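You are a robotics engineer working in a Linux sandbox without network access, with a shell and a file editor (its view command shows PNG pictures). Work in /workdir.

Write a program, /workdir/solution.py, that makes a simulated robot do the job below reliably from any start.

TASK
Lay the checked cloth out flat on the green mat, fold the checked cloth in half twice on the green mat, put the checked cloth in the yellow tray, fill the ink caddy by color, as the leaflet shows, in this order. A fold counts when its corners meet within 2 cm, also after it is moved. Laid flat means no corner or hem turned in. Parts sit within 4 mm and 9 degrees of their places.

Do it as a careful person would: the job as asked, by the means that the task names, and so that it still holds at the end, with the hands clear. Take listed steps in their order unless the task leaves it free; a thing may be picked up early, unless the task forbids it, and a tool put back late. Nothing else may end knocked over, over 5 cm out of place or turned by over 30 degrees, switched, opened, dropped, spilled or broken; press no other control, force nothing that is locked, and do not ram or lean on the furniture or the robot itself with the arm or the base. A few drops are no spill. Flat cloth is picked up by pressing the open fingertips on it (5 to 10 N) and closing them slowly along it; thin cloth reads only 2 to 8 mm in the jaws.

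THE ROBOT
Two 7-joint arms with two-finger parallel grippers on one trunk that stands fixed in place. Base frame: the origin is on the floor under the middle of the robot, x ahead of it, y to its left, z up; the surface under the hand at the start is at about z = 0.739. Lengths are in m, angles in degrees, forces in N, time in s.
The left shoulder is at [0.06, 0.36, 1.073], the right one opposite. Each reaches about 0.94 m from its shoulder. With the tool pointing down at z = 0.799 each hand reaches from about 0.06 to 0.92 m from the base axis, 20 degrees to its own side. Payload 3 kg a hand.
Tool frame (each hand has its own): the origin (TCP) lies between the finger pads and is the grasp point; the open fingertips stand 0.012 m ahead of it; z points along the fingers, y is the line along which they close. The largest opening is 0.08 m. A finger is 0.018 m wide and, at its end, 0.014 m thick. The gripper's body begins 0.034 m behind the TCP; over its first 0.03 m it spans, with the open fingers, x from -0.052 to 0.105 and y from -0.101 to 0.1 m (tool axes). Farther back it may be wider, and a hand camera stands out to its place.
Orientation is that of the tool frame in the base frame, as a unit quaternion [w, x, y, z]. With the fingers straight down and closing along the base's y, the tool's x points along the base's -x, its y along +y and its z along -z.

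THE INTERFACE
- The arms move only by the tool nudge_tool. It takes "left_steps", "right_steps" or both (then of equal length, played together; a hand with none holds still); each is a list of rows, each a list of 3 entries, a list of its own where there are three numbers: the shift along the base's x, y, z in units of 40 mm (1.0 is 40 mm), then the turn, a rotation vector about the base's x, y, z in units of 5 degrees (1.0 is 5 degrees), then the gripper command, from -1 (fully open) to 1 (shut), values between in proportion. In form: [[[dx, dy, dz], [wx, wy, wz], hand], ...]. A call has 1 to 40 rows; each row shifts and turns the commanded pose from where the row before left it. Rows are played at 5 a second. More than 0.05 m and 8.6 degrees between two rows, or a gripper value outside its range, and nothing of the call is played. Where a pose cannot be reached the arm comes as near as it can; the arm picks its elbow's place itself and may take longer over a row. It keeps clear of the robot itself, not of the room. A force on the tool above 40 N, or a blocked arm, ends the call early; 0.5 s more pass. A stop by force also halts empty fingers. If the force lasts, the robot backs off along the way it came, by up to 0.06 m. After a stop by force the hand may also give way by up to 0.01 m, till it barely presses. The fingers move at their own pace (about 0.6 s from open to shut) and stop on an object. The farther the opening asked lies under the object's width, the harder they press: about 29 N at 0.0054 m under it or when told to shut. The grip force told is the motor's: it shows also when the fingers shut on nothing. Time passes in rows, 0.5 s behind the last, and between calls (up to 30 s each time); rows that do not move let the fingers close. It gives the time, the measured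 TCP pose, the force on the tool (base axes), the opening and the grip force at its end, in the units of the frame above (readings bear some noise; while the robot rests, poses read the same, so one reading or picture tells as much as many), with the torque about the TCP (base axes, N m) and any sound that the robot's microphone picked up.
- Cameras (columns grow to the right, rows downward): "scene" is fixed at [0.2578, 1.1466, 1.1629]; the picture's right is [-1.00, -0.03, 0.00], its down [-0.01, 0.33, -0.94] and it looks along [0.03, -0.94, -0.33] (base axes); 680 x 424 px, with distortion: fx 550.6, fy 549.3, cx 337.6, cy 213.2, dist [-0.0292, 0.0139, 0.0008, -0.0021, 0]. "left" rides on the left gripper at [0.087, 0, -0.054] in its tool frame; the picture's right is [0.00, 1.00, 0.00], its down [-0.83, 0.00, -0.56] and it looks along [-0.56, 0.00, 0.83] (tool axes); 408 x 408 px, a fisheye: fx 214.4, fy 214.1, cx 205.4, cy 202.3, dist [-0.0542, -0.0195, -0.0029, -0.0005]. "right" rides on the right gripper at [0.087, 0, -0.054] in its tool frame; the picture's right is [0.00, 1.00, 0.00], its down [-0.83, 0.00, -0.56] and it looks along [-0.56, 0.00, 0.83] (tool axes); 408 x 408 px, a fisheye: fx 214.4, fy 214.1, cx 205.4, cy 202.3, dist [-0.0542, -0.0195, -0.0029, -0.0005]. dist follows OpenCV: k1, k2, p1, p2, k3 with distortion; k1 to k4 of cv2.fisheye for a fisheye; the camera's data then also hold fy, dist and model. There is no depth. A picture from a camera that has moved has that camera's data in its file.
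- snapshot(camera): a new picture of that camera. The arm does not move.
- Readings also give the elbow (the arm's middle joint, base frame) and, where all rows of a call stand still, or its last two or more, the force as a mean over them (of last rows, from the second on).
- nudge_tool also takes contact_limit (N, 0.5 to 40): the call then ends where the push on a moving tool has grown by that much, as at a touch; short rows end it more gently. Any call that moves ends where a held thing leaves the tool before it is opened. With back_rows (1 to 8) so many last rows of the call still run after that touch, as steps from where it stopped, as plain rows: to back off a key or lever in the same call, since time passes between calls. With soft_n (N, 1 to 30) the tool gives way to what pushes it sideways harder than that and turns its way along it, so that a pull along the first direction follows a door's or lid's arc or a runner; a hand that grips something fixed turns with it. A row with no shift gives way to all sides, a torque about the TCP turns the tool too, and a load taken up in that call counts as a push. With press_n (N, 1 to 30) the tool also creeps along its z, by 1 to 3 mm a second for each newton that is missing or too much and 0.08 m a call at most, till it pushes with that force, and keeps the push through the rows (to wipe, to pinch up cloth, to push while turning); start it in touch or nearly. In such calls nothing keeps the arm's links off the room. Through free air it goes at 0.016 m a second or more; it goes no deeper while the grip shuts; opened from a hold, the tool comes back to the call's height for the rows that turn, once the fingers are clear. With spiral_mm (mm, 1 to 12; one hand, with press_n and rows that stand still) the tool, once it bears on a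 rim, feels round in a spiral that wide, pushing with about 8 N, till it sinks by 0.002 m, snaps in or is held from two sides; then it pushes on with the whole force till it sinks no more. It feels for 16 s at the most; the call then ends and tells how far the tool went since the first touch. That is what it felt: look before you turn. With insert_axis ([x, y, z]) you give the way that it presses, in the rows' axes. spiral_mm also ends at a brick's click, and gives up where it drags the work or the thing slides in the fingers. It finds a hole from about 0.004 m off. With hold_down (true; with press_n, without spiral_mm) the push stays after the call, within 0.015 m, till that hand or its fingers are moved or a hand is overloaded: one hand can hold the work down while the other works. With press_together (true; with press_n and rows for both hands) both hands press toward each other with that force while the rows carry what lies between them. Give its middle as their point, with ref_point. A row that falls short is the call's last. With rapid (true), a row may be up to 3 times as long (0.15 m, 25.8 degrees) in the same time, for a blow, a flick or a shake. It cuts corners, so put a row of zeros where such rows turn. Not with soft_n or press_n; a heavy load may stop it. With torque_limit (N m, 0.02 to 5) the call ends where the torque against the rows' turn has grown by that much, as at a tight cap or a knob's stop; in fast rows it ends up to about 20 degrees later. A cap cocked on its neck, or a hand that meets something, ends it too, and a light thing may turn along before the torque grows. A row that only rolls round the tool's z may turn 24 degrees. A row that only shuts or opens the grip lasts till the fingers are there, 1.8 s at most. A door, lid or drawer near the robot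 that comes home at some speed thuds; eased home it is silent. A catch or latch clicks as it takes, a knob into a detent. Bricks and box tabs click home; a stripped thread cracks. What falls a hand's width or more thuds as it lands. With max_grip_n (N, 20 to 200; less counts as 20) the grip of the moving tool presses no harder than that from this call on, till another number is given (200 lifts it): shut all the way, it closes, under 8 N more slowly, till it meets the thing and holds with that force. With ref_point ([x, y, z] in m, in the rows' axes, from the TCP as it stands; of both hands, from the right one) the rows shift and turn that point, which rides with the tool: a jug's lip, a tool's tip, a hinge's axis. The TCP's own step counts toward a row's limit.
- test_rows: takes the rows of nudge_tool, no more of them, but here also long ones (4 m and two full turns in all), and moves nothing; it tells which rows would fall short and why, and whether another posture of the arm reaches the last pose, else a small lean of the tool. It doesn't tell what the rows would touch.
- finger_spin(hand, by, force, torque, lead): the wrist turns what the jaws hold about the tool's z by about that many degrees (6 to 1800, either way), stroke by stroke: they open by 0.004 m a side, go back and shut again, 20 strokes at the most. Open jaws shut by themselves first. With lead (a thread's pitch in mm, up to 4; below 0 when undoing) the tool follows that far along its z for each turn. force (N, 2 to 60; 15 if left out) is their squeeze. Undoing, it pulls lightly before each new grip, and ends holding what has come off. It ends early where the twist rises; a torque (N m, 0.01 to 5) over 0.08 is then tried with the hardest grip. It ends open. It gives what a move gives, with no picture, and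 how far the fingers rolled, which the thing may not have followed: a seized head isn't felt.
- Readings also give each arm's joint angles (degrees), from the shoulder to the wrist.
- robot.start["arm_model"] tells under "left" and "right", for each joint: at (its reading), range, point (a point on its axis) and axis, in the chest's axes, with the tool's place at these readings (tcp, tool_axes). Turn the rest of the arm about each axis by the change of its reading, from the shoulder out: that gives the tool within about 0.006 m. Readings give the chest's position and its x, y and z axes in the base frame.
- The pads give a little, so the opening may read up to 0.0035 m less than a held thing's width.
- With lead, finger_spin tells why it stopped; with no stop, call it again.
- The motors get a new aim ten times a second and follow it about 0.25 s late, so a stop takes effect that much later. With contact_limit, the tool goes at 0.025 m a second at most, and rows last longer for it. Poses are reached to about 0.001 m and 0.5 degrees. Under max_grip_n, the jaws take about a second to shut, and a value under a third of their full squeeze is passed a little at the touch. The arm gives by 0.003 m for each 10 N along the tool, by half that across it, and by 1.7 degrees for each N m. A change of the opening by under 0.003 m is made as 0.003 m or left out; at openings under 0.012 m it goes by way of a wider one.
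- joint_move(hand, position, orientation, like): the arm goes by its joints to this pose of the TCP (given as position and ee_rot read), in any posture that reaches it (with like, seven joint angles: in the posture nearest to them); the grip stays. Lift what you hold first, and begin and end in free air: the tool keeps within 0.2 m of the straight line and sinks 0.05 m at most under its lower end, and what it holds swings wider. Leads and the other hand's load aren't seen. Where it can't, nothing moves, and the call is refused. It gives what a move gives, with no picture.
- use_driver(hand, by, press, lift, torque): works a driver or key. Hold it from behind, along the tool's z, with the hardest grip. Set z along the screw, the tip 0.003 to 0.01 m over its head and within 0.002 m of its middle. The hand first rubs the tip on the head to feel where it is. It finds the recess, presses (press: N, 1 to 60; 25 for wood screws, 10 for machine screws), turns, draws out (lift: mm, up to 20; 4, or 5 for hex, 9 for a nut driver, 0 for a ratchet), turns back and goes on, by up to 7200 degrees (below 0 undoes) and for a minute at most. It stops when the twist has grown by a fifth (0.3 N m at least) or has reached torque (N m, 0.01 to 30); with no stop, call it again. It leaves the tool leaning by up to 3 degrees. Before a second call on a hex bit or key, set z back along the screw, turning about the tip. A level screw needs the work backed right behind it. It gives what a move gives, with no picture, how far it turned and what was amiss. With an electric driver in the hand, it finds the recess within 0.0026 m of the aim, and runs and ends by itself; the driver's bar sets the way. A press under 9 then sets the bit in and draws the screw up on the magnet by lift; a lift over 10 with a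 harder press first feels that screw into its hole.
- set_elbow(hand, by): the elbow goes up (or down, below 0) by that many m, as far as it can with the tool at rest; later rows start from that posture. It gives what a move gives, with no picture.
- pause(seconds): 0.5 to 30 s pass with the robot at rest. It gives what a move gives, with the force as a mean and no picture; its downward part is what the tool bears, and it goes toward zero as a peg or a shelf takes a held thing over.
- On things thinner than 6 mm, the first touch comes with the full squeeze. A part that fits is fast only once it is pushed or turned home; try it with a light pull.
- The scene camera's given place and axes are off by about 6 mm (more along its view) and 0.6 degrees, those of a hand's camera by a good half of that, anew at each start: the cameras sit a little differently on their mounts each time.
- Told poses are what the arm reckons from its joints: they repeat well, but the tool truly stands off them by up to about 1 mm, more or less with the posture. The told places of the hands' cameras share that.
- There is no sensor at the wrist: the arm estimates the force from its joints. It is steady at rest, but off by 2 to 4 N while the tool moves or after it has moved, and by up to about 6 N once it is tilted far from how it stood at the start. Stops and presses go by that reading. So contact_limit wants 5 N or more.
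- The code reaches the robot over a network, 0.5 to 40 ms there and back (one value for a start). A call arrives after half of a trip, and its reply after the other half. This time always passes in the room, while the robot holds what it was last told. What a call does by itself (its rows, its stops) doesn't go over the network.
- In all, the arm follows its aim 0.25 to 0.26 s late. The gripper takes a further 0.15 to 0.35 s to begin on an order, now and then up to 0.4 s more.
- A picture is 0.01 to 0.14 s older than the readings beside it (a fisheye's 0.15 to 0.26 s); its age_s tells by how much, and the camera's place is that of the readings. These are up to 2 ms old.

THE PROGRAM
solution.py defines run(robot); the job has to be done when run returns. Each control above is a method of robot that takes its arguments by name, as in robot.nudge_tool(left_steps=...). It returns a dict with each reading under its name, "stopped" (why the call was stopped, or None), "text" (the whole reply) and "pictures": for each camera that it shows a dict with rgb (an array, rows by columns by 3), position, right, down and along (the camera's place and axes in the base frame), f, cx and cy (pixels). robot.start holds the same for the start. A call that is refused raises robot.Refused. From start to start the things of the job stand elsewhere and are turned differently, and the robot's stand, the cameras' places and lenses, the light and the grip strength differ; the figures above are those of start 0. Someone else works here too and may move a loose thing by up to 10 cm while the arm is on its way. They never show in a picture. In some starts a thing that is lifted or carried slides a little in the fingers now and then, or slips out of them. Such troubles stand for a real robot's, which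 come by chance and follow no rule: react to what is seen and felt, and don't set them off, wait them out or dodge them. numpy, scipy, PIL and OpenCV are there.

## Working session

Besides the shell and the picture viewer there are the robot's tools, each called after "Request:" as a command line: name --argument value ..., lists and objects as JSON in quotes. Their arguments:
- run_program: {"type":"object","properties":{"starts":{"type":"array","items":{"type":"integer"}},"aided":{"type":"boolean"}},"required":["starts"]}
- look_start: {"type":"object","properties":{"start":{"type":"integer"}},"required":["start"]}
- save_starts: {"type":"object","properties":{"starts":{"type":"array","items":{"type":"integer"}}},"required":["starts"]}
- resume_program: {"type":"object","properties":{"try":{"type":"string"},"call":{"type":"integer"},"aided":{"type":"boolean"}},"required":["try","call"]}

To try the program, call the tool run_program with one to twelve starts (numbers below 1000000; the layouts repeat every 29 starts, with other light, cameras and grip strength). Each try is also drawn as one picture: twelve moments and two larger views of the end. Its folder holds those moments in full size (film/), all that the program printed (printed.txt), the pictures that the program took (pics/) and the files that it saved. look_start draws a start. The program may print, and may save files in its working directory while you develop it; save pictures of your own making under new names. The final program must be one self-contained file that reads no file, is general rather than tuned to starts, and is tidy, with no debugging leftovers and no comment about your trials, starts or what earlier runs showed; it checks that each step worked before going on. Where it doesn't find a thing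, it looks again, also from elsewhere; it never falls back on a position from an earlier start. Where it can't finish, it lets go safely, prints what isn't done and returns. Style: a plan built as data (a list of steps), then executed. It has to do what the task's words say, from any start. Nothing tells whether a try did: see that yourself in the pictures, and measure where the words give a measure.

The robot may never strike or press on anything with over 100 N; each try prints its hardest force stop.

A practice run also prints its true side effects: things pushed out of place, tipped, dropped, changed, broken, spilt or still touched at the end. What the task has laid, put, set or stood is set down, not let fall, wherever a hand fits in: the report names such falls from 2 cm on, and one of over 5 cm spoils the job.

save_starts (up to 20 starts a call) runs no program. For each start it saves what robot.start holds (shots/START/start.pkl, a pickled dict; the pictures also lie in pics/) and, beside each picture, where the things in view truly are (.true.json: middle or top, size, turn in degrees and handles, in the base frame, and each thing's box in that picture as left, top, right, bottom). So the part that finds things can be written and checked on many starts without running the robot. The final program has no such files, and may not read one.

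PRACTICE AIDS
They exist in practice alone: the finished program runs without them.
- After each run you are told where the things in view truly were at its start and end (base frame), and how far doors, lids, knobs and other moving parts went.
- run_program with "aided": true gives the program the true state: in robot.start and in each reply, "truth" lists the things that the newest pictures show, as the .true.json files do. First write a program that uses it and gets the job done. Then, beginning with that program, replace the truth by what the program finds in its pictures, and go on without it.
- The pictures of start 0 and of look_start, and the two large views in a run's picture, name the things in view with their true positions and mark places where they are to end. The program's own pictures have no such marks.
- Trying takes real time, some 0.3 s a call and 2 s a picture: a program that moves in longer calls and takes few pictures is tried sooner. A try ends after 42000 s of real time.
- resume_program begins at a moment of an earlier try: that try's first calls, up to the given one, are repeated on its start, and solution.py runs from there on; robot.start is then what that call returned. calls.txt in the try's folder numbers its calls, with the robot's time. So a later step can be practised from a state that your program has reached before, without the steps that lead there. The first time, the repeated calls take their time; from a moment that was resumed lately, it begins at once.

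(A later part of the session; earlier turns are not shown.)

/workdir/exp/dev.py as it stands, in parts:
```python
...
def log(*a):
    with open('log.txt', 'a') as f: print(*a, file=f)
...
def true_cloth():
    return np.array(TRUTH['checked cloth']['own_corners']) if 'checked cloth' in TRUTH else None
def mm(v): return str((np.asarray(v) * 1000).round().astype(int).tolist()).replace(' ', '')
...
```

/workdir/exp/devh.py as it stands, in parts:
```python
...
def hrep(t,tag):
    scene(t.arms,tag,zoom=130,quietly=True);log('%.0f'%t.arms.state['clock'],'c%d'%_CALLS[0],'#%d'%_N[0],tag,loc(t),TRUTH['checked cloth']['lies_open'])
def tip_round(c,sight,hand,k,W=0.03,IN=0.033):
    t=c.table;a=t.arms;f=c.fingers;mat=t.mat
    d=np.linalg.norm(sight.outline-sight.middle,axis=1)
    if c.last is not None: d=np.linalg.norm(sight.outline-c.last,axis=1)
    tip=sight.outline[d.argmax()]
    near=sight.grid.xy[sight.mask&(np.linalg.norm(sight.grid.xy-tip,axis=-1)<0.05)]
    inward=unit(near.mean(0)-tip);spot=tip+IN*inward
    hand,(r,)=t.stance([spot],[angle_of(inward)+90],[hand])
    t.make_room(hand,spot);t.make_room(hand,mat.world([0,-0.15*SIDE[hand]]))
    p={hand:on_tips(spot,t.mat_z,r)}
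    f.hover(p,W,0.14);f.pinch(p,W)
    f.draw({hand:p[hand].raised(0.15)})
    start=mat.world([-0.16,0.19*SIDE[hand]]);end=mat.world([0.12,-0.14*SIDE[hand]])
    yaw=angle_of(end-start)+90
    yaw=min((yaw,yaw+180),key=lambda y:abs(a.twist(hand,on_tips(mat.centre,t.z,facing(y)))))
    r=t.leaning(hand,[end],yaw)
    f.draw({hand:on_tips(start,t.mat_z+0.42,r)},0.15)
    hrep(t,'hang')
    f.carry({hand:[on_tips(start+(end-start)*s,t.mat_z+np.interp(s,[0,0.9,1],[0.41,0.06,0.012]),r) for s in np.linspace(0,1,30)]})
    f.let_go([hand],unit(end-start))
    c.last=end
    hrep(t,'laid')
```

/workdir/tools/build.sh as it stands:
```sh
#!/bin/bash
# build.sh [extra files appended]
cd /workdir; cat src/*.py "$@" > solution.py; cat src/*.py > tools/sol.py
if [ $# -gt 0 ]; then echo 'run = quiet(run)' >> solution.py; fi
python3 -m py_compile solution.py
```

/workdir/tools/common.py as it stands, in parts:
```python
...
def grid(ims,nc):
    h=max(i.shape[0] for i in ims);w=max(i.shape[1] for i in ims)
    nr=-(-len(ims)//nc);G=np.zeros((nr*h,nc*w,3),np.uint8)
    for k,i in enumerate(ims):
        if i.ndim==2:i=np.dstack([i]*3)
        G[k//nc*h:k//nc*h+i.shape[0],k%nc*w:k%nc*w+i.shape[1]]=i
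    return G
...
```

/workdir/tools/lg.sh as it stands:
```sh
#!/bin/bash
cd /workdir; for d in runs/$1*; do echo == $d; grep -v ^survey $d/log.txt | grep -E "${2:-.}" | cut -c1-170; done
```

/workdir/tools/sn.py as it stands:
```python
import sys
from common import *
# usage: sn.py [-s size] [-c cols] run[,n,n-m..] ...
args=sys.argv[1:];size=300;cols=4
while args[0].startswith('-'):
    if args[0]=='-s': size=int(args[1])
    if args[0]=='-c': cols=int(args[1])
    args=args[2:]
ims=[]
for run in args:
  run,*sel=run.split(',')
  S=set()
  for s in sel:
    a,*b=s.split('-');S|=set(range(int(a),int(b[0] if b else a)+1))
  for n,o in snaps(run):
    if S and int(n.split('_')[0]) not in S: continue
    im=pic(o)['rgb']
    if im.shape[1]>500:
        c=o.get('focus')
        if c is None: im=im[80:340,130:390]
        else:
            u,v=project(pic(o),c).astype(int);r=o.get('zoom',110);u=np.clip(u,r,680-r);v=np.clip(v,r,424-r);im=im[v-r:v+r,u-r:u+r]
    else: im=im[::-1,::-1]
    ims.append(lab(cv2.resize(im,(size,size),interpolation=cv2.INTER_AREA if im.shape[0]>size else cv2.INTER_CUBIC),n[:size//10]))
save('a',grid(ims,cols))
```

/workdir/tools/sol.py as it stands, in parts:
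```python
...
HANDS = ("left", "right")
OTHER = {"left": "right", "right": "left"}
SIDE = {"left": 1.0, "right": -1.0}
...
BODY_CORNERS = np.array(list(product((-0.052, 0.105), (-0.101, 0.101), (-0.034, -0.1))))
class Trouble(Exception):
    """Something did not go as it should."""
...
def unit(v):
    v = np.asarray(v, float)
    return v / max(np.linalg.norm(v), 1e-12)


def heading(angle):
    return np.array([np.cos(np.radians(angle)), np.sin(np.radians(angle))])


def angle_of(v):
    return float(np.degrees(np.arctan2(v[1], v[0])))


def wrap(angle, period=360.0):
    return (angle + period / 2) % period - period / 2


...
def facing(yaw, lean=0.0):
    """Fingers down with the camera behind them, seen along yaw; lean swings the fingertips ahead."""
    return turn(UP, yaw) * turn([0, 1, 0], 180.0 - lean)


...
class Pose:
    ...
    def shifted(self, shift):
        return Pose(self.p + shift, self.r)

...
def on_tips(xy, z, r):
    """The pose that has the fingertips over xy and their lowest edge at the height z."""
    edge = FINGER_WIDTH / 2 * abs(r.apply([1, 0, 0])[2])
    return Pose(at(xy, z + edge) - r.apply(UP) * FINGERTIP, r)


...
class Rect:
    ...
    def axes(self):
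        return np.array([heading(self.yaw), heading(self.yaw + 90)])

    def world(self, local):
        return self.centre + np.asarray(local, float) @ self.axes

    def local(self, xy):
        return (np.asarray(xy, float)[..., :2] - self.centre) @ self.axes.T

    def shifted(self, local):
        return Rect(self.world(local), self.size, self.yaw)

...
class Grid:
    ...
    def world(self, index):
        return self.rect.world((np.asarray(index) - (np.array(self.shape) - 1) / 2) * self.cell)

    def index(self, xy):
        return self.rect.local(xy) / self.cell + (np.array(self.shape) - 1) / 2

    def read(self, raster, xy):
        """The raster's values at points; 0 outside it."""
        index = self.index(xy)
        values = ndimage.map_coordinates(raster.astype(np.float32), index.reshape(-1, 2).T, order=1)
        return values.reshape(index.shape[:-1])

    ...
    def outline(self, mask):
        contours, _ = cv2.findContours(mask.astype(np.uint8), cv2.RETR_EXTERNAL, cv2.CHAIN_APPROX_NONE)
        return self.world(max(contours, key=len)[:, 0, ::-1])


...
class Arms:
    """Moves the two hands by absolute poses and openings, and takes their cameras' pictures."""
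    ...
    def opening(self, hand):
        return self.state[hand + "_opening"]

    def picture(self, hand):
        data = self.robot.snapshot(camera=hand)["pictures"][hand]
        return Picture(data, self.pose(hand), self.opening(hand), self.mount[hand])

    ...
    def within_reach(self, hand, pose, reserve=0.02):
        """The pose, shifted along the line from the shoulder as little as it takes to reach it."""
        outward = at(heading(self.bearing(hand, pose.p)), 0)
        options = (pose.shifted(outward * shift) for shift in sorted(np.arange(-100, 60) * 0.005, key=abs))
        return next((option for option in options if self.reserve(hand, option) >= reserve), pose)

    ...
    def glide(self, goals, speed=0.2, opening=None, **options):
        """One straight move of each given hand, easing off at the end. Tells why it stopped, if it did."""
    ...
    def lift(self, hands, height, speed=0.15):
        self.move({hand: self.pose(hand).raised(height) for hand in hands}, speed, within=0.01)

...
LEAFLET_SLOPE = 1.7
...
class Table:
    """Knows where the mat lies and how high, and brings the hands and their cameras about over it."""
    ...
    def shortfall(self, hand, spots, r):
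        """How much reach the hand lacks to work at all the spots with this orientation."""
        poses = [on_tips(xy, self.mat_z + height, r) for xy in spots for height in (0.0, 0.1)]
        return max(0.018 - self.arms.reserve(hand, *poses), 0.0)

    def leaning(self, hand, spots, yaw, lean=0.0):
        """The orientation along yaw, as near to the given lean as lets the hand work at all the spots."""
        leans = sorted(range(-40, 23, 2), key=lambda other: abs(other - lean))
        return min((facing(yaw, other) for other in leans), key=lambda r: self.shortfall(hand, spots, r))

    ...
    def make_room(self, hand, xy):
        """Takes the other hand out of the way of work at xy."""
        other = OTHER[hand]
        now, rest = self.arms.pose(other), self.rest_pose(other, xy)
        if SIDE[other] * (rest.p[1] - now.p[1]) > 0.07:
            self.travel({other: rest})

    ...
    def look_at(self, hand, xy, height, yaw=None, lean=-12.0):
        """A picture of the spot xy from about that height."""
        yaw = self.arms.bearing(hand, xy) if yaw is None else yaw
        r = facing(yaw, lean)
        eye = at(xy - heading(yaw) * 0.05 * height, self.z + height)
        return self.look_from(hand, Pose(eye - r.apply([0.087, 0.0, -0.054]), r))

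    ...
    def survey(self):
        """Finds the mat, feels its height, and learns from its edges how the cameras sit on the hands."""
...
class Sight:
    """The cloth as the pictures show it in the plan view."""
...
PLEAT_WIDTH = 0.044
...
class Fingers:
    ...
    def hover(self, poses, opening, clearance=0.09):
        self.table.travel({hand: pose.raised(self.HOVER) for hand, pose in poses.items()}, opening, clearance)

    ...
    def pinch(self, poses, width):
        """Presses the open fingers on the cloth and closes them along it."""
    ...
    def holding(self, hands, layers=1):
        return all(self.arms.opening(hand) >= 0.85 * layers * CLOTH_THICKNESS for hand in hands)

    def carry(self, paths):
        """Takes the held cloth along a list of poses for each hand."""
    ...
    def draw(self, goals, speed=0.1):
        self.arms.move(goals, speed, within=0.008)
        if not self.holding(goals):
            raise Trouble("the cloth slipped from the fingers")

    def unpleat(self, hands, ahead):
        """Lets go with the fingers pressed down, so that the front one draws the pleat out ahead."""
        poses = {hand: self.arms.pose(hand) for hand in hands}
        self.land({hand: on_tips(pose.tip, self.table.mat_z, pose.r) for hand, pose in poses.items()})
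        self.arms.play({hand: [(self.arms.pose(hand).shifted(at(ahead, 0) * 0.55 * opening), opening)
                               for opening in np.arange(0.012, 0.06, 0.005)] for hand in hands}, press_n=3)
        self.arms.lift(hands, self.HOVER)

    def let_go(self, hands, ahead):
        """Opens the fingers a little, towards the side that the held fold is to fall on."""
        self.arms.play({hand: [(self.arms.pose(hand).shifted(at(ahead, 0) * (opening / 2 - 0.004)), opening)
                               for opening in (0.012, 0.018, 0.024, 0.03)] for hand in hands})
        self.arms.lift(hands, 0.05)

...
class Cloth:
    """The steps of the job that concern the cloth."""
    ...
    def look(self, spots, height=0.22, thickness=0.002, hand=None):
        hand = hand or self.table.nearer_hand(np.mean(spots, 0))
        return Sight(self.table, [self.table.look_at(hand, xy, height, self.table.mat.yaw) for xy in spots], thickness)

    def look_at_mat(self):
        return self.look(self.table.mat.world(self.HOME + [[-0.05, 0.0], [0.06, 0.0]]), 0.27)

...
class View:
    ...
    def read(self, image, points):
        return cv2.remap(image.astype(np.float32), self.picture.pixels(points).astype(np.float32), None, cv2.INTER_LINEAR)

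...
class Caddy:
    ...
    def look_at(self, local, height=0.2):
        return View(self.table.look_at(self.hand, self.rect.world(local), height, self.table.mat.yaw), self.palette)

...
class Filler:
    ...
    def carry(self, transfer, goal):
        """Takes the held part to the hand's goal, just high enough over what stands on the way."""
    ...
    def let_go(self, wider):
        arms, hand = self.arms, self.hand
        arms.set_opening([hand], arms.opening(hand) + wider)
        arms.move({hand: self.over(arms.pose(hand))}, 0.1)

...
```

Request:
run_program --starts '[4,15,20]' --aided true

```text
start 4: the program ran to its end; ended at 171 s after 89 calls; force stops 0; side effects: none; picture: runs/094_start4/film.png
truly, at the start (base frame, m): checked cloth middle [0.459, 0.283, 0.761], its own corners [[0.43, 0.4, 0.743], [0.415, 0.201, 0.745], [0.528, 0.315, 0.743], [0.445, 0.331, 0.752]], 25% lying open; green mat top [0.61, -0.038, 0.744], turned -83.0 degrees; yellow tray top [0.729, 0.317, 0.746], turned -102.0 degrees; pink ink cube middle [0.5, -0.355, 0.753], turned -6.0 degrees; pink dauber middle [0.592, -0.385, 0.768], turned -74.0 degrees; pink ink refill middle [0.61, -0.32, 0.772], turned -174.0 degrees; yellow ink cube middle [0.474, -0.425, 0.753], turned 15.0 degrees; yellow dauber middle [0.569, -0.329, 0.768], turned -80.0 degrees; yellow ink refill middle [0.499, -0.478, 0.772], turned 162.0 degrees; blue ink cube middle [0.558, -0.269, 0.753], turned 104.0 degrees; blue dauber middle [0.641, -0.384, 0.768], turned 95.0 degrees; blue ink refill middle [0.518, -0.402, 0.772], turned 6.0 degrees; oak ink caddy middle [0.744, -0.349, 0.753], turned -83.0 degrees; yellow tray middle [0.729, 0.317, 0.756], turned -102.0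 degrees; folded blue baby t-shirt middle [0.537, 0.552, 0.771]; folded blue baby t-shirt middle [0.532, 0.546, 0.752]
truly, at the end (base frame, m): checked cloth middle [0.614, -0.039, 0.755], its own corners [[0.503, -0.042, 0.758], [0.709, -0.13, 0.767], [0.483, -0.107, 0.745], [0.578, 0.109, 0.745]], 49% lying open; green mat top [0.61, -0.038, 0.744], turned -83.0 degrees; yellow tray top [0.729, 0.317, 0.746], turned -102.0 degrees; pink ink cube middle [0.5, -0.355, 0.753], turned -6.0 degrees; pink dauber middle [0.592, -0.385, 0.768], turned -74.0 degrees; pink ink refill middle [0.61, -0.32, 0.772], turned -174.0 degrees; yellow ink cube middle [0.474, -0.425, 0.753], turned 15.0 degrees; yellow dauber middle [0.569, -0.329, 0.768], turned -80.0 degrees; yellow ink refill middle [0.499, -0.478, 0.772], turned 162.0 degrees; blue ink cube middle [0.558, -0.269, 0.753], turned 104.0 degrees; blue dauber middle [0.641, -0.384, 0.768], turned 95.0 degrees; blue ink refill middle [0.518, -0.402, 0.772], turned 6.0 degrees; yellow tray middle [0.729, 0.317, 0.756], turned -102.0 degrees; ink caddy leaflet middle [0.929, -0.032, 0.875], turned -89.0 degrees
CRASH Trouble('the cloth slipped from the fingers') [('_w', 1998), ('run', 2080), ('tip_round', 2065), ('draw', 858)]

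start 15: the program ran to its end; ended at 116 s after 64 calls; force stops 0; side effects: none; picture: runs/094_start15/film.png
truly, at the start (base frame, m): checked cloth middle [0.547, 0.201, 0.765], its own corners [[0.527, 0.331, 0.75], [0.519, 0.13, 0.749], [0.642, 0.208, 0.747], [0.578, 0.262, 0.747]], 26% lying open; green mat top [0.688, -0.1, 0.749], turned -86.0 degrees; yellow tray top [0.824, 0.239, 0.751], turned -95.0 degrees; pink ink cube middle [0.557, -0.442, 0.757], turned 174.0 degrees; pink dauber middle [0.677, -0.5, 0.773], turned -111.0 degrees; pink ink refill middle [0.663, -0.362, 0.777], turned -86.0 degrees; yellow ink cube middle [0.575, -0.513, 0.757], turned -66.0 degrees; yellow dauber middle [0.609, -0.378, 0.773], turned -64.0 degrees; yellow ink refill middle [0.675, -0.407, 0.777], turned -60.0 degrees; blue ink cube middle [0.546, -0.364, 0.757], turned -92.0 degrees; blue dauber middle [0.627, -0.434, 0.773], turned -62.0 degrees; blue ink refill middle [0.638, -0.322, 0.777], turned -125.0 degrees; yellow tray middle [0.824, 0.239, 0.761], turned -95.0 degrees
truly, at the end (base frame, m): checked cloth middle [0.678, -0.046, 0.766], its own corners [[0.718, -0.201, 0.749], [0.659, -0.045, 0.749], [0.571, 0.043, 0.756], [0.614, -0.113, 0.75]], 38% lying open; green mat top [0.688, -0.1, 0.749], turned -86.0 degrees; yellow tray top [0.824, 0.239, 0.751], turned -95.0 degrees; pink ink cube middle [0.557, -0.442, 0.757], turned 174.0 degrees; pink dauber middle [0.677, -0.5, 0.773], turned -111.0 degrees; pink ink refill middle [0.663, -0.362, 0.777], turned -86.0 degrees; yellow ink cube middle [0.575, -0.513, 0.757], turned -66.0 degrees; yellow dauber middle [0.609, -0.378, 0.773], turned -64.0 degrees; yellow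 ink refill middle [0.675, -0.407, 0.777], turned -60.0 degrees; blue ink cube middle [0.546, -0.364, 0.757], turned -92.0 degrees; blue dauber middle [0.627, -0.434, 0.773], turned -62.0 degrees; blue ink refill middle [0.638, -0.322, 0.777], turned -125.0 degrees; yellow tray middle [0.824, 0.239, 0.761], turned -95.0 degrees
CRASH Trouble('the cloth slipped from the fingers') [('_w', 1998), ('run', 2080), ('tip_round', 2065), ('draw', 858)]

start 20: the program ran to its end; ended at 91 s after 58 calls; force stops 0; side effects: none; picture: runs/094_start20/film.png
truly, at the start (base frame, m): checked cloth middle [0.365, -0.148, 0.772], its own corners [[0.359, -0.089, 0.749], [0.354, -0.134, 0.746], [0.391, -0.185, 0.747], [0.411, -0.096, 0.746]], 22% lying open; green mat top [0.472, -0.456, 0.747], turned -86.0 degrees; yellow tray top [0.594, -0.098, 0.749], turned -84.0 degrees; pink ink cube middle [0.314, -0.757, 0.756], turned 128.0 degrees; pink dauber middle [0.401, -0.723, 0.771], turned -113.0 degrees; pink ink refill middle [0.326, -0.813, 0.775], turned 95.0 degrees; yellow ink cube middle [0.376, -0.866, 0.756], turned -80.0 degrees; yellow dauber middle [0.467, -0.869, 0.771], turned 129.0 degrees; yellow ink refill middle [0.474, -0.804, 0.775], turned 166.0 degrees; blue ink cube middle [0.314, -0.697, 0.756], turned 89.0 degrees; blue dauber middle [0.461, -0.751, 0.771], turned -101.0 degrees; blue ink refill middle [0.33, -0.9, 0.775], turned 113.0 degrees; folded blue baby t-shirt middle [0.429, 0.137, 0.774]; folded blue baby t-shirt middle [0.424, 0.13, 0.755]; oak ink caddy middle [0.589, -0.774, 0.756], turned -86.0 degrees; ink caddy leaflet middle [0.809, -0.489, 0.878], turned -95.0 degrees
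truly, at the end (base frame, m): checked cloth middle [0.519, -0.406, 0.755], its own corners [[0.584, -0.372, 0.75], [0.395, -0.462, 0.761], [0.457, -0.523, 0.748], [0.569, -0.381, 0.748]], 38% lying open; green mat top [0.472, -0.456, 0.747], turned -86.0 degrees; yellow tray top [0.594, -0.098, 0.749], turned -84.0 degrees; pink ink cube middle [0.314, -0.757, 0.756], turned 128.0 degrees; pink dauber middle [0.401, -0.723, 0.771], turned -113.0 degrees; pink ink refill middle [0.326, -0.813, 0.775], turned 95.0 degrees; yellow ink cube middle [0.376, -0.866, 0.756], turned -80.0 degrees; yellow dauber middle [0.467, -0.869, 0.771], turned 129.0 degrees; yellow ink refill middle [0.474, -0.804, 0.775], turned 166.0 degrees; blue ink cube middle [0.314, -0.697, 0.756], turned 89.0 degrees; blue dauber middle [0.461, -0.751, 0.771], turned -101.0 degrees; blue ink refill middle [0.33, -0.9, 0.775], turned 113.0 degrees; folded blue baby t-shirt middle [0.429, 0.137, 0.774]; folded blue baby t-shirt middle [0.424, 0.13, 0.755]; ink caddy leaflet middle [0.809, -0.489, 0.878], turned -95.0 degrees; oak ink caddy middle [0.589, -0.774, 0.756], turned -86.0 degrees
CRASH Trouble('the cloth slipped from the fingers') [('_w', 1998), ('run', 2080), ('tip_round', 2065), ('draw', 858)]
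```

```bash
cd /workdir; tools/lg.sh 094; cd tools;  python3 sn.py -s 330 -c 5 $(for s in 4 15 20; do echo 094_start$s,$(ls ../runs/094_start$s | grep -E '^snap.*(look|hang)' | cut -c5-7 | sed 's/^0*//' | paste -sd,); done)
```

```text
== runs/094_start15
   sight [12] at [-120,316] size [164,126] yaw -41.4 area 0.21 gaps [6,3,38,23]
65 c39 #13 pinch 2.1 sides [72, 195, 145, 95] top 56 0.26
72 c42 #14 hang [[-142,136,412],[-134,167,150],[-173,236,85],[-178,86,247]] 0.17
   !! 77.0 run.tip_round.carry left hand out of reach, approached as far as the arm can: row 21 (row 21: the arm is stretched; short by 0.018
   !! 77.9 tip_round._w.let_go left hand out of reach, approached as far as the arm can: row 2 (row 2: the arm is stretched; short by 0.005 m
   !! 79.3 lift.move.glide left hand out of reach, approached as far as the arm can: row 3 (row 3: the arm is stretched; short by 0.011 m
83 c47 #15 let_go sides [136, 166, 136, 172] top 53 0.38
83 c48 #16 laid [[22,-102,2],[-25,57,3],[-115,160,9],[-76,-8,3]] 0.38
   sight [17, 18] at [-4,51] size [158,266] yaw 18.8 area 0.42 gaps [15,5,45,46]
113 c63 #19 pinch sides [136, 166, 124, 161] top 52 0.38
== runs/094_start20
   sight [12] at [-85,315] size [124,140] yaw -43.6 area 0.19 gaps [26,0,5,4]
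56 c37 #13 pinch 2.6 HALF [[-51,14,3],[-35,56,-1]] top 56 0.21
63 c40 #14 hang [[-125,-192,352],[-218,-151,190],[-144,-170,138],[-122,-170,298]] 0.13
72 c44 #15 let_go HALF [[14,7,1],[-49,53,13]] top 28 0.37
72 c45 #16 laid [[118,77,3],[-71,-1,15],[-22,-54,2],[105,69,2]] 0.37
   sight [17, 18] at [47,55] size [138,247] yaw -42.7 area 0.36 gaps [35,31,13,6]
88 c57 #19 pinch HALF [[16,8,2],[-58,65,13]] top 28 0.38
== runs/094_start4
   sight [12] at [-109,331] size [112,180] yaw 5.6 area 0.21 gaps [31,24,18,27]
65 c40 #13 pinch 2.2 sides [81, 210, 162, 82] top 63 0.27
72 c43 #14 hang [[-104,279,322],[-157,213,118],[-159,120,159],[-120,198,397]] 0.18
   !! 77.6 run.tip_round.carry left hand out of reach, approached as far as the arm can: row 27 (row 27: the arm is stretched; short by 0.014
   !! 79.1 tip_round._w.let_go left hand out of reach, approached as far as the arm can: row 2 (row 2: the arm is stretched; short by 0.005 m
80 c47 #15 let_go sides [139, 279, 172, 133] top 36 0.59
80 c48 #16 laid [[164,-13,15],[-84,117,3],[-29,-46,2],[80,-123,2]] 0.59
   sight [17, 18] at [-14,-34] size [276,201] yaw -30.1 area 0.58 gaps [5,7,50,6]
119 c65 #19 pinch 1.9 sides [139, 267, 152, 134] top 30 0.59
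125 c68 #20 hang [[-226,267,202],[-163,200,405],[-243,200,177],[-77,206,69]] 0.18
   !! 130.8 run.tip_round.carry left hand out of reach, approached as far as the arm can: row 27 (row 27: the arm is stretched; short by 0.012
   !! 132.2 tip_round._w.let_go left hand out of reach, approached as far as the arm can: row 2 (row 2: the arm is stretched; short by 0.005 m
134 c72 #21 let_go sides [162, 225, 229, 231] top 42 0.47
134 c73 #22 laid [[-103,13,13],[86,-109,23],[-134,-50,1],[-14,148,1]] 0.47
   sight [23, 24] at [21,-17] size [227,225] yaw -32.3 area 0.47 gaps [99,6,2,34]
   !! 169.0 pinch.move.glide stopped in row 1 (left hand): the held thing left the tool; the commanded pose is now the measured one
169 c88 #25 pinch sides [169, 224, 228, 235] top 41 0.49
```

View /workdir/v/a.png

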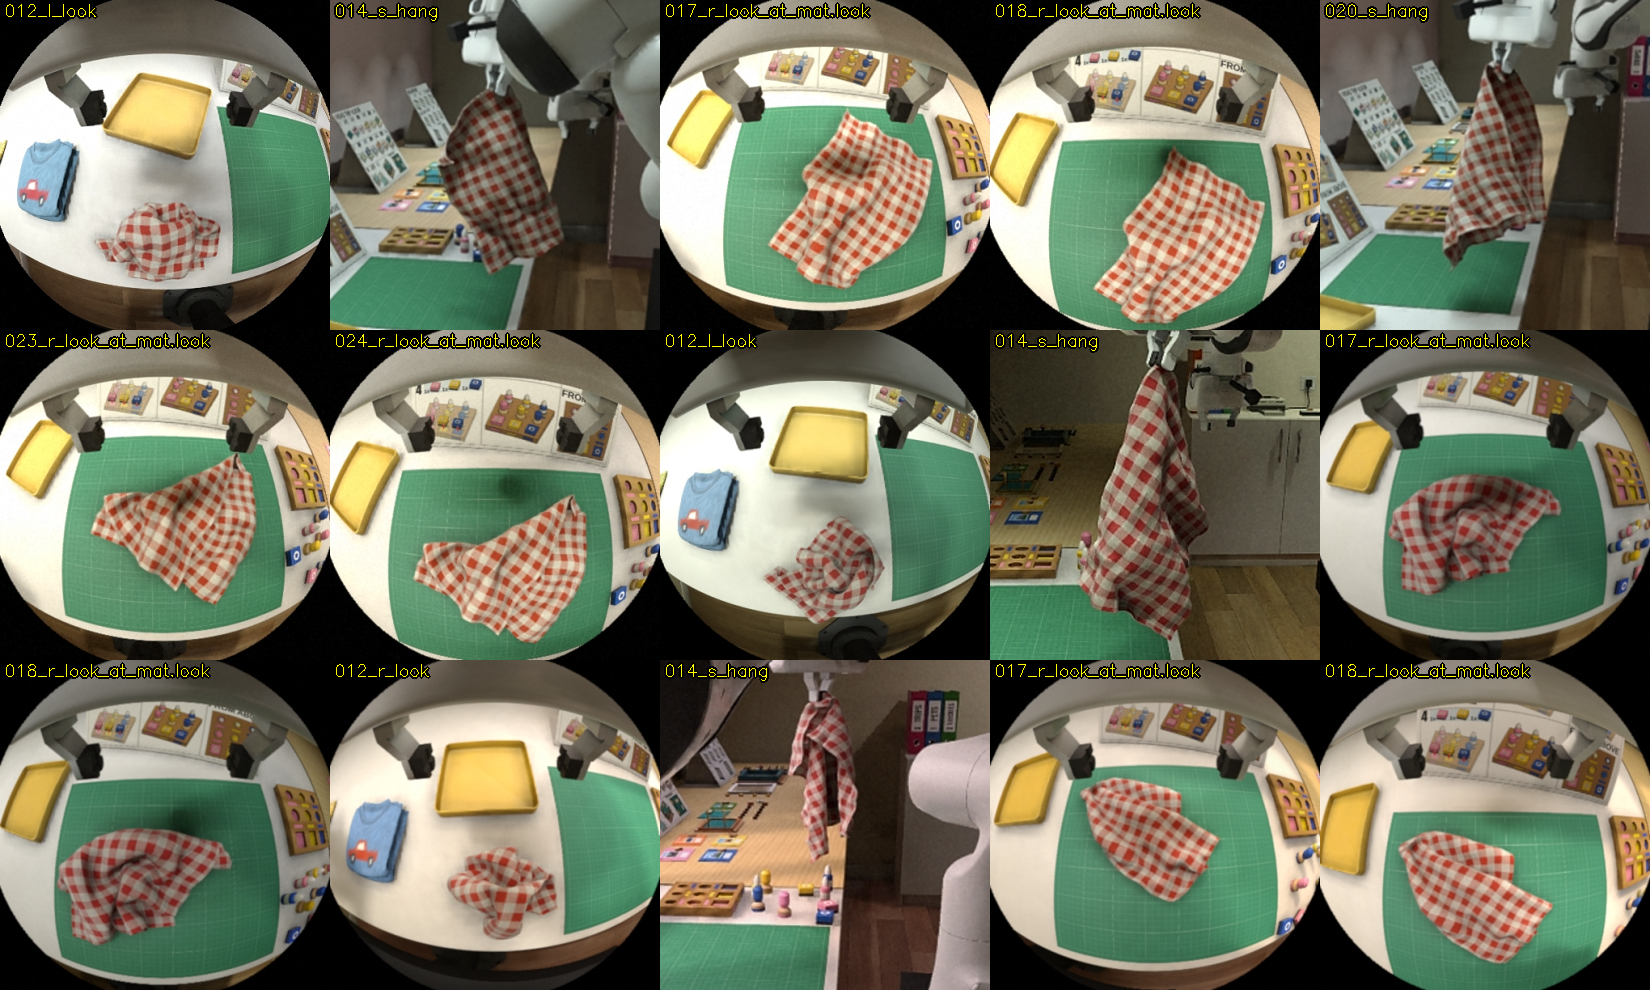

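```bash
cd /workdir && cat >> exp/devh.py <<'E'
def inward_at(sight,tip):
    near=sight.grid.xy[sight.mask&(np.linalg.norm(sight.grid.xy-tip,axis=-1)<0.045)]
    return unit(near.mean(0)-tip)
def two_lift(c,sight,tips,span=0.25,W=0.044,IN=0.038):
    t=c.table;a=t.arms;f=c.fingers;mat=t.mat
    spots={h:tips[h]+IN*inward_at(sight,tips[h]) for h in HANDS}
    away=unit(spots['left']-spots['right'])
    rs={}
    for h in HANDS:
        y=angle_of(inward_at(sight,tips[h]))+90
        y=min((y,y+180),key=lambda y:abs(wrap(y-angle_of(-SIDE[h]*away))))
        rs[h]=t.leaning(h,[spots[h]],y)
    log('yaws',[round(Pose(0,rs[h]).yaw) for h in HANDS])
    t.make_room('left',spots['left'])
    for h in HANDS:
        p={h:on_tips(spots[h],t.mat_z,rs[h])}
        f.hover(p,W,0.12);f.pinch(p,W)
        if h=='left':
            f.draw({h:on_tips(spots['right']+away*max(0.2,np.linalg.norm(spots['left']-spots['right'])),t.mat_z+0.02,rs[h])})
    lane=mat.shifted(c.HOME)
    up={h:t.leaning(h,lane.world([[x,SIDE[h]*span/2] for x in (-0.15,0.13)]),mat.yaw-SIDE[h]*YAW) for h in HANDS}
    def pose(h,x,z,s=span): return on_tips(lane.world([x,SIDE[h]*s/2]),t.mat_z+z,up[h])
    a.lift(HANDS,0.12)
    f.draw({h:pose(h,-0.17,0.33,span-0.03) for h in HANDS},0.15)
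    hrep(t,'hang')
    for s in (span-0.015,span):
        f.draw({h:pose(h,-0.17,0.33,s) for h in HANDS},0.02);log(s,[a.state[h+'_contact_force'] for h in HANDS])
    hrep(t,'hang2')
    for h in HANDS: a.picture(h)
    f.carry({h:[pose(h,x,np.interp(x,[-0.17,-0.15,0.08,0.12],[0.31,0.26,0.04,0.015])) for x in np.linspace(-0.17,0.12,30)] for h in HANDS})
    hrep(t,'down')
    f.unpleat(HANDS,mat.axes[0])
    hrep(t,'laid')
YAW=60
E
cat > exp/e49.py <<'E'
def run(robot):
    a=Arms(robot);t=Table(a);t.survey();t.edge=-0.2045;c=Cloth(t)
    s=c.look_at_mat();hrep(t,'start');C=true_cloth()[:,:2]
    two_lift(c,s,{'left':C[0],'right':C[3]})
    s=c.look_at_mat()
E
tools/build.sh exp/dev.py exp/devh.py exp/e49.py
```

```text
(no output)
```

Request:
resume_program --try "094_start4" --call 47 --aided true

```text
start 4: the program ran to its end; ended at 119 s after 18 calls; force stops 0; side effects: ink caddy leaflet is still touched; picture: runs/095_start4/film.png
truly, at the start (base frame, m): checked cloth middle [0.459, 0.283, 0.761], its own corners [[0.43, 0.4, 0.743], [0.415, 0.201, 0.745], [0.528, 0.315, 0.743], [0.445, 0.331, 0.752]], 25% lying open; green mat top [0.61, -0.038, 0.744], turned -83.0 degrees; yellow tray top [0.729, 0.317, 0.746], turned -102.0 degrees; pink ink cube middle [0.5, -0.355, 0.753], turned -6.0 degrees; pink dauber middle [0.592, -0.385, 0.768], turned -74.0 degrees; pink ink refill middle [0.61, -0.32, 0.772], turned -174.0 degrees; yellow ink cube middle [0.474, -0.425, 0.753], turned 15.0 degrees; yellow dauber middle [0.569, -0.329, 0.768], turned -80.0 degrees; yellow ink refill middle [0.499, -0.478, 0.772], turned 162.0 degrees; blue ink cube middle [0.558, -0.269, 0.753], turned 104.0 degrees; blue dauber middle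 [0.641, -0.384, 0.768], turned 95.0 degrees; blue ink refill middle [0.518, -0.402, 0.772], turned 6.0 degrees; oak ink caddy middle [0.744, -0.349, 0.753], turned -83.0 degrees; yellow tray middle [0.729, 0.317, 0.756], turned -102.0 degrees; folded blue baby t-shirt middle [0.537, 0.552, 0.771]; folded blue baby t-shirt middle [0.532, 0.546, 0.752]
truly, at the end (base frame, m): checked cloth middle [0.605, -0.078, 0.753], its own corners [[0.761, -0.034, 0.748], [0.515, 0.07, 0.746], [0.587, -0.088, 0.746], [0.711, -0.149, 0.746]], 60% lying open; green mat top [0.61, -0.038, 0.744], turned -83.0 degrees; yellow tray top [0.729, 0.317, 0.746], turned -102.0 degrees; pink ink cube middle [0.5, -0.355, 0.753], turned -6.0 degrees; pink dauber middle [0.592, -0.385, 0.768], turned -74.0 degrees; pink ink refill middle [0.61, -0.32, 0.772], turned -174.0 degrees; yellow ink cube middle [0.474, -0.425, 0.753], turned 15.0 degrees; yellow dauber middle [0.569, -0.329, 0.768], turned -80.0 degrees; yellow ink refill middle [0.499, -0.478, 0.772], turned 162.0 degrees; blue ink cube middle [0.558, -0.269, 0.753], turned 104.0 degrees; blue dauber middle [0.641, -0.384, 0.768], turned 95.0 degrees; blue ink refill middle [0.518, -0.402, 0.772], turned 6.0 degrees; ink caddy leaflet middle [0.94, -0.028, 0.875], turned -91.0 degrees; yellow tray middle [0.729, 0.317, 0.756], turned -102.0 degrees; oak ink caddy middle [0.744, -0.349, 0.753], turned -83.0 degrees
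CRASH Trouble('the cloth slipped from the fingers') [('_w', 1998), ('run', 2113), ('two_lift', 2094), ('draw', 858)]
```

```bash
cd /workdir && python3 - <<'E'
s=open('exp/devh.py').read()
open('exp/devh.py','w').write(s[:s.index('def tip_round')])
E
cat > exp/e50.py <<'E'
def inward_at(sight,tip):
    near=sight.grid.xy[sight.mask&(np.linalg.norm(sight.grid.xy-tip,axis=-1)<0.045)]
    return unit(near.mean(0)-tip)
def is_clear(t,pose):
    corners=pose.p+pose.r.apply(BODY_CORNERS);x,y=t.mat.local(corners).T;z=corners[:,2]-t.z
    return (x-z/LEAFLET_SLOPE).max()<0.185 and not np.any((y<-0.21)&(z<0.07))
class Sp:
    def __init__(s,c): s.c=c;s.t=c.table;s.a=c.arms;s.f=c.fingers
    def grip(s,hand,sight,tip,swings):
        t=s.t;inward=inward_at(sight,tip);spot=tip+0.038*inward
        if t.mat.local(tip)[0]<t.edge+0.003: return
        for sw in swings:
            r=t.leaning(hand,[spot],angle_of(inward)+90*SIDE[hand]+sw)
            p=on_tips(spot,t.mat_z,r)
            if not t.shortfall(hand,[spot],r) and is_clear(t,p): log('   grip',hand,mm(t.mat.local(tip)),'inward %.0f'%angle_of(inward),sw);return p
    def take(s,hand,p):
        s.f.hover({hand:p},PLEAT_WIDTH,0.13);s.f.pinch({hand:p},PLEAT_WIDTH)
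        if not s.f.holding([hand]): raise Trouble('missed')
    def stretch(s,x,h,yaw):
        t,a,f=s.t,s.a,s.f;lane=t.mat.shifted(s.c.HOME)
        span=np.linalg.norm(a.pose('left').p-a.pose('right').p)
        def pose(k,sp): return on_tips(lane.world([x,SIDE[k]*sp/2+0.03]),t.mat_z+h,facing(t.mat.yaw-SIDE[k]*yaw))
        a.lift(HANDS,0.1)
        f.draw({k:pose(k,span) for k in HANDS},0.15)
        hrep(t,'hang')
        st=a.glide({k:pose(k,0.4) for k in HANDS},0.025,contact_limit=6)
        sp=np.linalg.norm(a.pose('left').p-a.pose('right').p)
        log('   span %.3f %.3f'%(span,sp),st,[a.state[k+'_contact_force'] for k in HANDS],[a.opening(k) for k in HANDS])
        hrep(t,'stretched')
        return sp-0.012
    def spread(s,sight):
        t,a,f,c=s.t,s.a,s.f,s.c;mat=t.mat
        first='left' if mat.centre[1]>-0.05 else 'right';second=OTHER[first];sd=SIDE[first]
        order=np.argsort(-np.linalg.norm(sight.outline-sight.middle,axis=1))[::5]
        p=next(filter(None,(s.grip(first,sight,sight.outline[k],(0,180)) for k in order)))
        t.make_room(first,p.p);t.make_room(first,mat.world([0,0.08-0.22*sd]));s.take(first,p)
        a.lift([first],0.2)
        way=[a.within_reach(first,on_tips(mat.world([-0.05,0.09+sd*y]),t.mat_z+np.interp(y,[-0.24,0.14,0.2],[0.42,0.05,0.02]),facing(mat.yaw))) for y in np.linspace(-0.24,0.2,24)]
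        f.draw({first:way[0]},0.15);hrep(t,'hang');f.carry({first:way});hrep(t,'laid1')
        sight=Sight(t,[t.look_at(second,mat.world([-0.05,0.09-0.17*sd]),0.25,mat.yaw)])
        tip=sight.outline[np.linalg.norm(sight.outline-a.pose(first).p[:2],axis=1).argmax()]
        s.take(second,s.grip(second,sight,tip,(0,20,-20,40,-40,60,-60,180)))
        span=s.stretch(0.0,0.28,20)
        lane=mat.shifted([0,0.06])
        def lay(xs,hs,yaw,span):
            up={k:t.leaning(k,lane.world([[x,SIDE[k]*span/2] for x in xs]),mat.yaw-SIDE[k]*yaw) for k in HANDS}
            o=np.argsort(xs)
            ways={k:[on_tips(lane.world([x,SIDE[k]*span/2]),t.mat_z+np.interp(x,np.array(xs)[o],np.array(hs)[o]),up[k]) for x in np.linspace(xs[0],xs[-1],24)] for k in HANDS}
            f.draw({k:w[0] for k,w in ways.items()});f.carry(ways)
        lay([0.11,-0.1,-0.16],[0.25,0.05,0.02],20,span);hrep(t,'laid2')
        f.let_go([first],-mat.axes[0])
        sight=Sight(t,[t.look_at(first,mat.world([0.03,0.06+0.08*sd]),0.25,mat.yaw-45*sd)])
        tip=sight.outline[mat.local(sight.outline)[:,0].argmax()]
        s.take(first,s.grip(first,sight,tip,(0,20,-20,40,-40,60,-60,180)))
        span=s.stretch(-0.15,0.32,45)
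        lane=mat.shifted(c.HOME)
        lay([-0.2,0.03,0.09],[0.28,0.04,0.015],45,span);hrep(t,'laid3')
        for k in HANDS: f.unpleat([k],heading(mat.yaw+45*SIDE[k]))
        hrep(t,'end')
_mr=Table.make_room
Table.make_room=lambda s,h,xy: None if not s.arms.asked_opening[OTHER[h]] else _mr(s,h,xy)
def run(robot):
    a=Arms(robot);t=Table(a);t.survey();t.edge=-0.2045;c=Cloth(t)
    Sp(c).spread(c.look([t.mat.world([-0.08,0.33])],0.3))
    s=c.look_at_mat()
E
tools/build.sh exp/dev.py exp/devh.py exp/e50.py
```

```text
(no output)
```

Request:
run_program --starts '[4,15]' --aided true

```text
start 4: the program ran to its end; ended at 135 s after 77 calls; force stops 0; side effects: ink cloth is still touched; picture: runs/096_start4/film.png
truly, at the start (base frame, m): checked cloth middle [0.459, 0.283, 0.761], its own corners [[0.43, 0.4, 0.743], [0.415, 0.201, 0.745], [0.528, 0.315, 0.743], [0.445, 0.331, 0.752]], 25% lying open; green mat top [0.61, -0.038, 0.744], turned -83.0 degrees; yellow tray top [0.729, 0.317, 0.746], turned -102.0 degrees; pink ink cube middle [0.5, -0.355, 0.753], turned -6.0 degrees; pink dauber middle [0.592, -0.385, 0.768], turned -74.0 degrees; pink ink refill middle [0.61, -0.32, 0.772], turned -174.0 degrees; yellow ink cube middle [0.474, -0.425, 0.753], turned 15.0 degrees; yellow dauber middle [0.569, -0.329, 0.768], turned -80.0 degrees; yellow ink refill middle [0.499, -0.478, 0.772], turned 162.0 degrees; blue ink cube middle [0.558, -0.269, 0.753], turned 104.0 degrees; blue dauber middle [0.641, -0.384, 0.768], turned 95.0 degrees; blue ink refill middle [0.518, -0.402, 0.772], turned 6.0 degrees; oak ink caddy middle [0.744, -0.349, 0.753], turned -83.0 degrees; yellow tray middle [0.729, 0.317, 0.756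], turned -102.0 degrees; folded blue baby t-shirt middle [0.537, 0.552, 0.771]; folded blue baby t-shirt middle [0.532, 0.546, 0.752]
truly, at the end (base frame, m): checked cloth middle [0.5, 0.009, 0.747], its own corners [[0.358, 0.071, 0.683], [0.463, -0.126, 0.747], [0.67, -0.038, 0.754], [0.535, 0.198, 0.753]], 78% lying open; green mat top [0.61, -0.038, 0.744], turned -83.0 degrees; yellow tray top [0.729, 0.317, 0.746], turned -102.0 degrees; pink ink cube middle [0.5, -0.355, 0.753], turned -6.0 degrees; pink dauber middle [0.592, -0.385, 0.768], turned -74.0 degrees; pink ink refill middle [0.61, -0.32, 0.772], turned -174.0 degrees; yellow ink cube middle [0.474, -0.425, 0.753], turned 15.0 degrees; yellow dauber middle [0.569, -0.329, 0.768], turned -80.0 degrees; yellow ink refill middle [0.499, -0.478, 0.772], turned 162.0 degrees; blue ink cube middle [0.558, -0.269, 0.753], turned 104.0 degrees; blue dauber middle [0.641, -0.384, 0.768], turned 95.0 degrees; blue ink refill middle [0.518, -0.402, 0.772], turned 6.0 degrees; ink caddy leaflet middle [0.929, -0.032, 0.875], turned -89.0 degrees; oak ink caddy middle [0.744, -0.349, 0.753], turned -83.0 degrees; yellow tray middle [0.729, 0.317, 0.756], turned -102.0 degrees
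CRASH Trouble('missed') [('_w', 1998), ('run', 2117), ('spread', 2107), ('take', 2071)]

start 15: the program ran to its end; ended at 115 s after 55 calls; force stops 0; side effects: ink cloth is still touched; picture: runs/096_start15/film.png
truly, at the start (base frame, m): checked cloth middle [0.547, 0.201, 0.765], its own corners [[0.527, 0.331, 0.75], [0.519, 0.13, 0.749], [0.642, 0.208, 0.747], [0.578, 0.262, 0.747]], 26% lying open; green mat top [0.688, -0.1, 0.749], turned -86.0 degrees; yellow tray top [0.824, 0.239, 0.751], turned -95.0 degrees; pink ink cube middle [0.557, -0.442, 0.757], turned 174.0 degrees; pink dauber middle [0.677, -0.5, 0.773], turned -111.0 degrees; pink ink refill middle [0.663, -0.362, 0.777], turned -86.0 degrees; yellow ink cube middle [0.575, -0.513, 0.757], turned -66.0 degrees; yellow dauber middle [0.609, -0.378, 0.773], turned -64.0 degrees; yellow ink refill middle [0.675, -0.407, 0.777], turned -60.0 degrees; blue ink cube middle [0.546, -0.364, 0.757], turned -92.0 degrees; blue dauber middle [0.627, -0.434, 0.773], turned -62.0 degrees; blue ink refill middle [0.638, -0.322, 0.777], turned -125.0 degrees; yellow tray middle [0.824, 0.239, 0.761], turned -95.0 degrees
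truly, at the end (base frame, m): checked cloth middle [0.662, -0.069, 0.756], its own corners [[0.594, -0.245, 0.762], [0.656, -0.012, 0.75], [0.693, 0.106, 0.761], [0.588, -0.13, 0.749]], 48% lying open; green mat top [0.688, -0.1, 0.749], turned -86.0 degrees; yellow tray top [0.824, 0.239, 0.751], turned -95.0 degrees; pink ink cube middle [0.557, -0.442, 0.757], turned 174.0 degrees; pink ink refill middle [0.663, -0.362, 0.777], turned -86.0 degrees; yellow dauber middle [0.609, -0.378, 0.773], turned -64.0 degrees; yellow ink refill middle [0.675, -0.407, 0.777], turned -60.0 degrees; blue ink cube middle [0.546, -0.364, 0.757], turned -92.0 degrees; blue dauber middle [0.627, -0.434, 0.773], turned -62.0 degrees; blue ink refill middle [0.638, -0.322, 0.777], turned -125.0 degrees; yellow tray middle [0.824, 0.239, 0.761], turned -95.0 degrees; oak ink caddy middle [0.807, -0.418, 0.758], turned -86.0 degrees; ink caddy leaflet middle [1.036, -0.1, 0.879], turned -99.0 degrees; folded blue baby t-shirt middle [0.64, 0.486, 0.756]; folded blue baby t-shirt middle [0.645, 0.493, 0.775]
CRASH Trouble('missed') [('_w', 1998), ('run', 2117), ('spread', 2095), ('take', 2071)]
```

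```bash
cd /workdir; tools/lg.sh 096; cat > tools/hv.sh <<'E'
#!/bin/bash
cd /workdir/tools; rm -f ../v/a.png; python3 sn.py -s ${3:-300} -c ${4:-6} $(for d in ../runs/$1*; do echo ${d#../runs/},$(ls $d | grep ^snap | grep -E "$2" | cut -c5-7 | sed 's/^0*//' | paste -sd,),999; done)
E
chmod +x tools/hv.sh; tools/hv.sh 096 'spread|hang|stretched|pinch' 300 6
```

```text
== runs/096_start15
   sight [12] at [-119,316] size [163,126] yaw -41.3 area 0.21 gaps [6,4,36,24]
   grip right [-136,431] inward -81 0
74 c40 #13 pinch 2.6 sides [54, 181, 145, 108] top 55 0.27
82 c43 #14 hang [[-188,254,390],[-127,224,166],[-88,318,101],[-199,192,250]] 0.15
88 c45 #15 laid1 [[-110,-130,5],[-24,79,3],[15,199,14],[-102,-18,2]] 0.48
   sight [16] at [-10,32] size [152,281] yaw -27.2 area 0.47 gaps [15,17,34,8]
   grip left [19,192] inward -87 0
115 c55 #17 pinch 2.7 sides [115, 241, 124, 258] top 39 0.48
== runs/096_start4
   sight [12] at [-114,325] size [137,154] yaw -27.0 area 0.21 gaps [33,6,38,6]
   grip left [-127,444] inward -95 0
65 c40 #13 pinch 2.9 sides [68, 205, 161, 83] top 66 0.28
72 c43 #14 hang [[-133,-150,366],[-83,-114,138],[-47,-52,175],[-118,-88,401]] 0.16
78 c45 #15 laid1 [[-142,301,23],[-79,19,4],[-4,173,1],[-50,259,-1]] 0.51
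   sight [16] at [-14,169] size [177,252] yaw 10.4 area 0.46 gaps [4,45,1,21]
   grip right [-76,23] inward 66 0
99 c55 #17 pinch 2.9 2.4 sides [105, 265, 147, 95] top 47 0.52
103 c58 #18 hang [[-73,164,227],[4,-70,264],[50,27,70],[-10,224,250]] 0.34
   span 0.234 0.249 stopped in row 4 (left hand): the force on the tool changed by as much as was asked; the commanded pose now lies on the row's line, as far along as th
104 c60 #19 stretched [[-73,160,240],[4,-77,264],[49,28,71],[-13,229,249]] 0.34
112 c63 #20 laid2 [[-238,165,-23],[-157,-70,3],[72,-4,6],[-89,232,8]] 0.74
114 c66 #21 let_go 2.4 sides [205, 237, 238, 290] top 40 0.77
   sight [22] at [-89,66] size [231,283] yaw 25.2 area 0.67 gaps [21,68,31,3]
   grip left [74,-6] inward 173 0
   !! 134.3 pinch.move.glide stopped in row 2 (left hand): the held thing left the tool; the commanded pose is now the measured one
135 c77 #23 pinch 2.4 sides [228, 232, 225, 271] top 40 0.78
```

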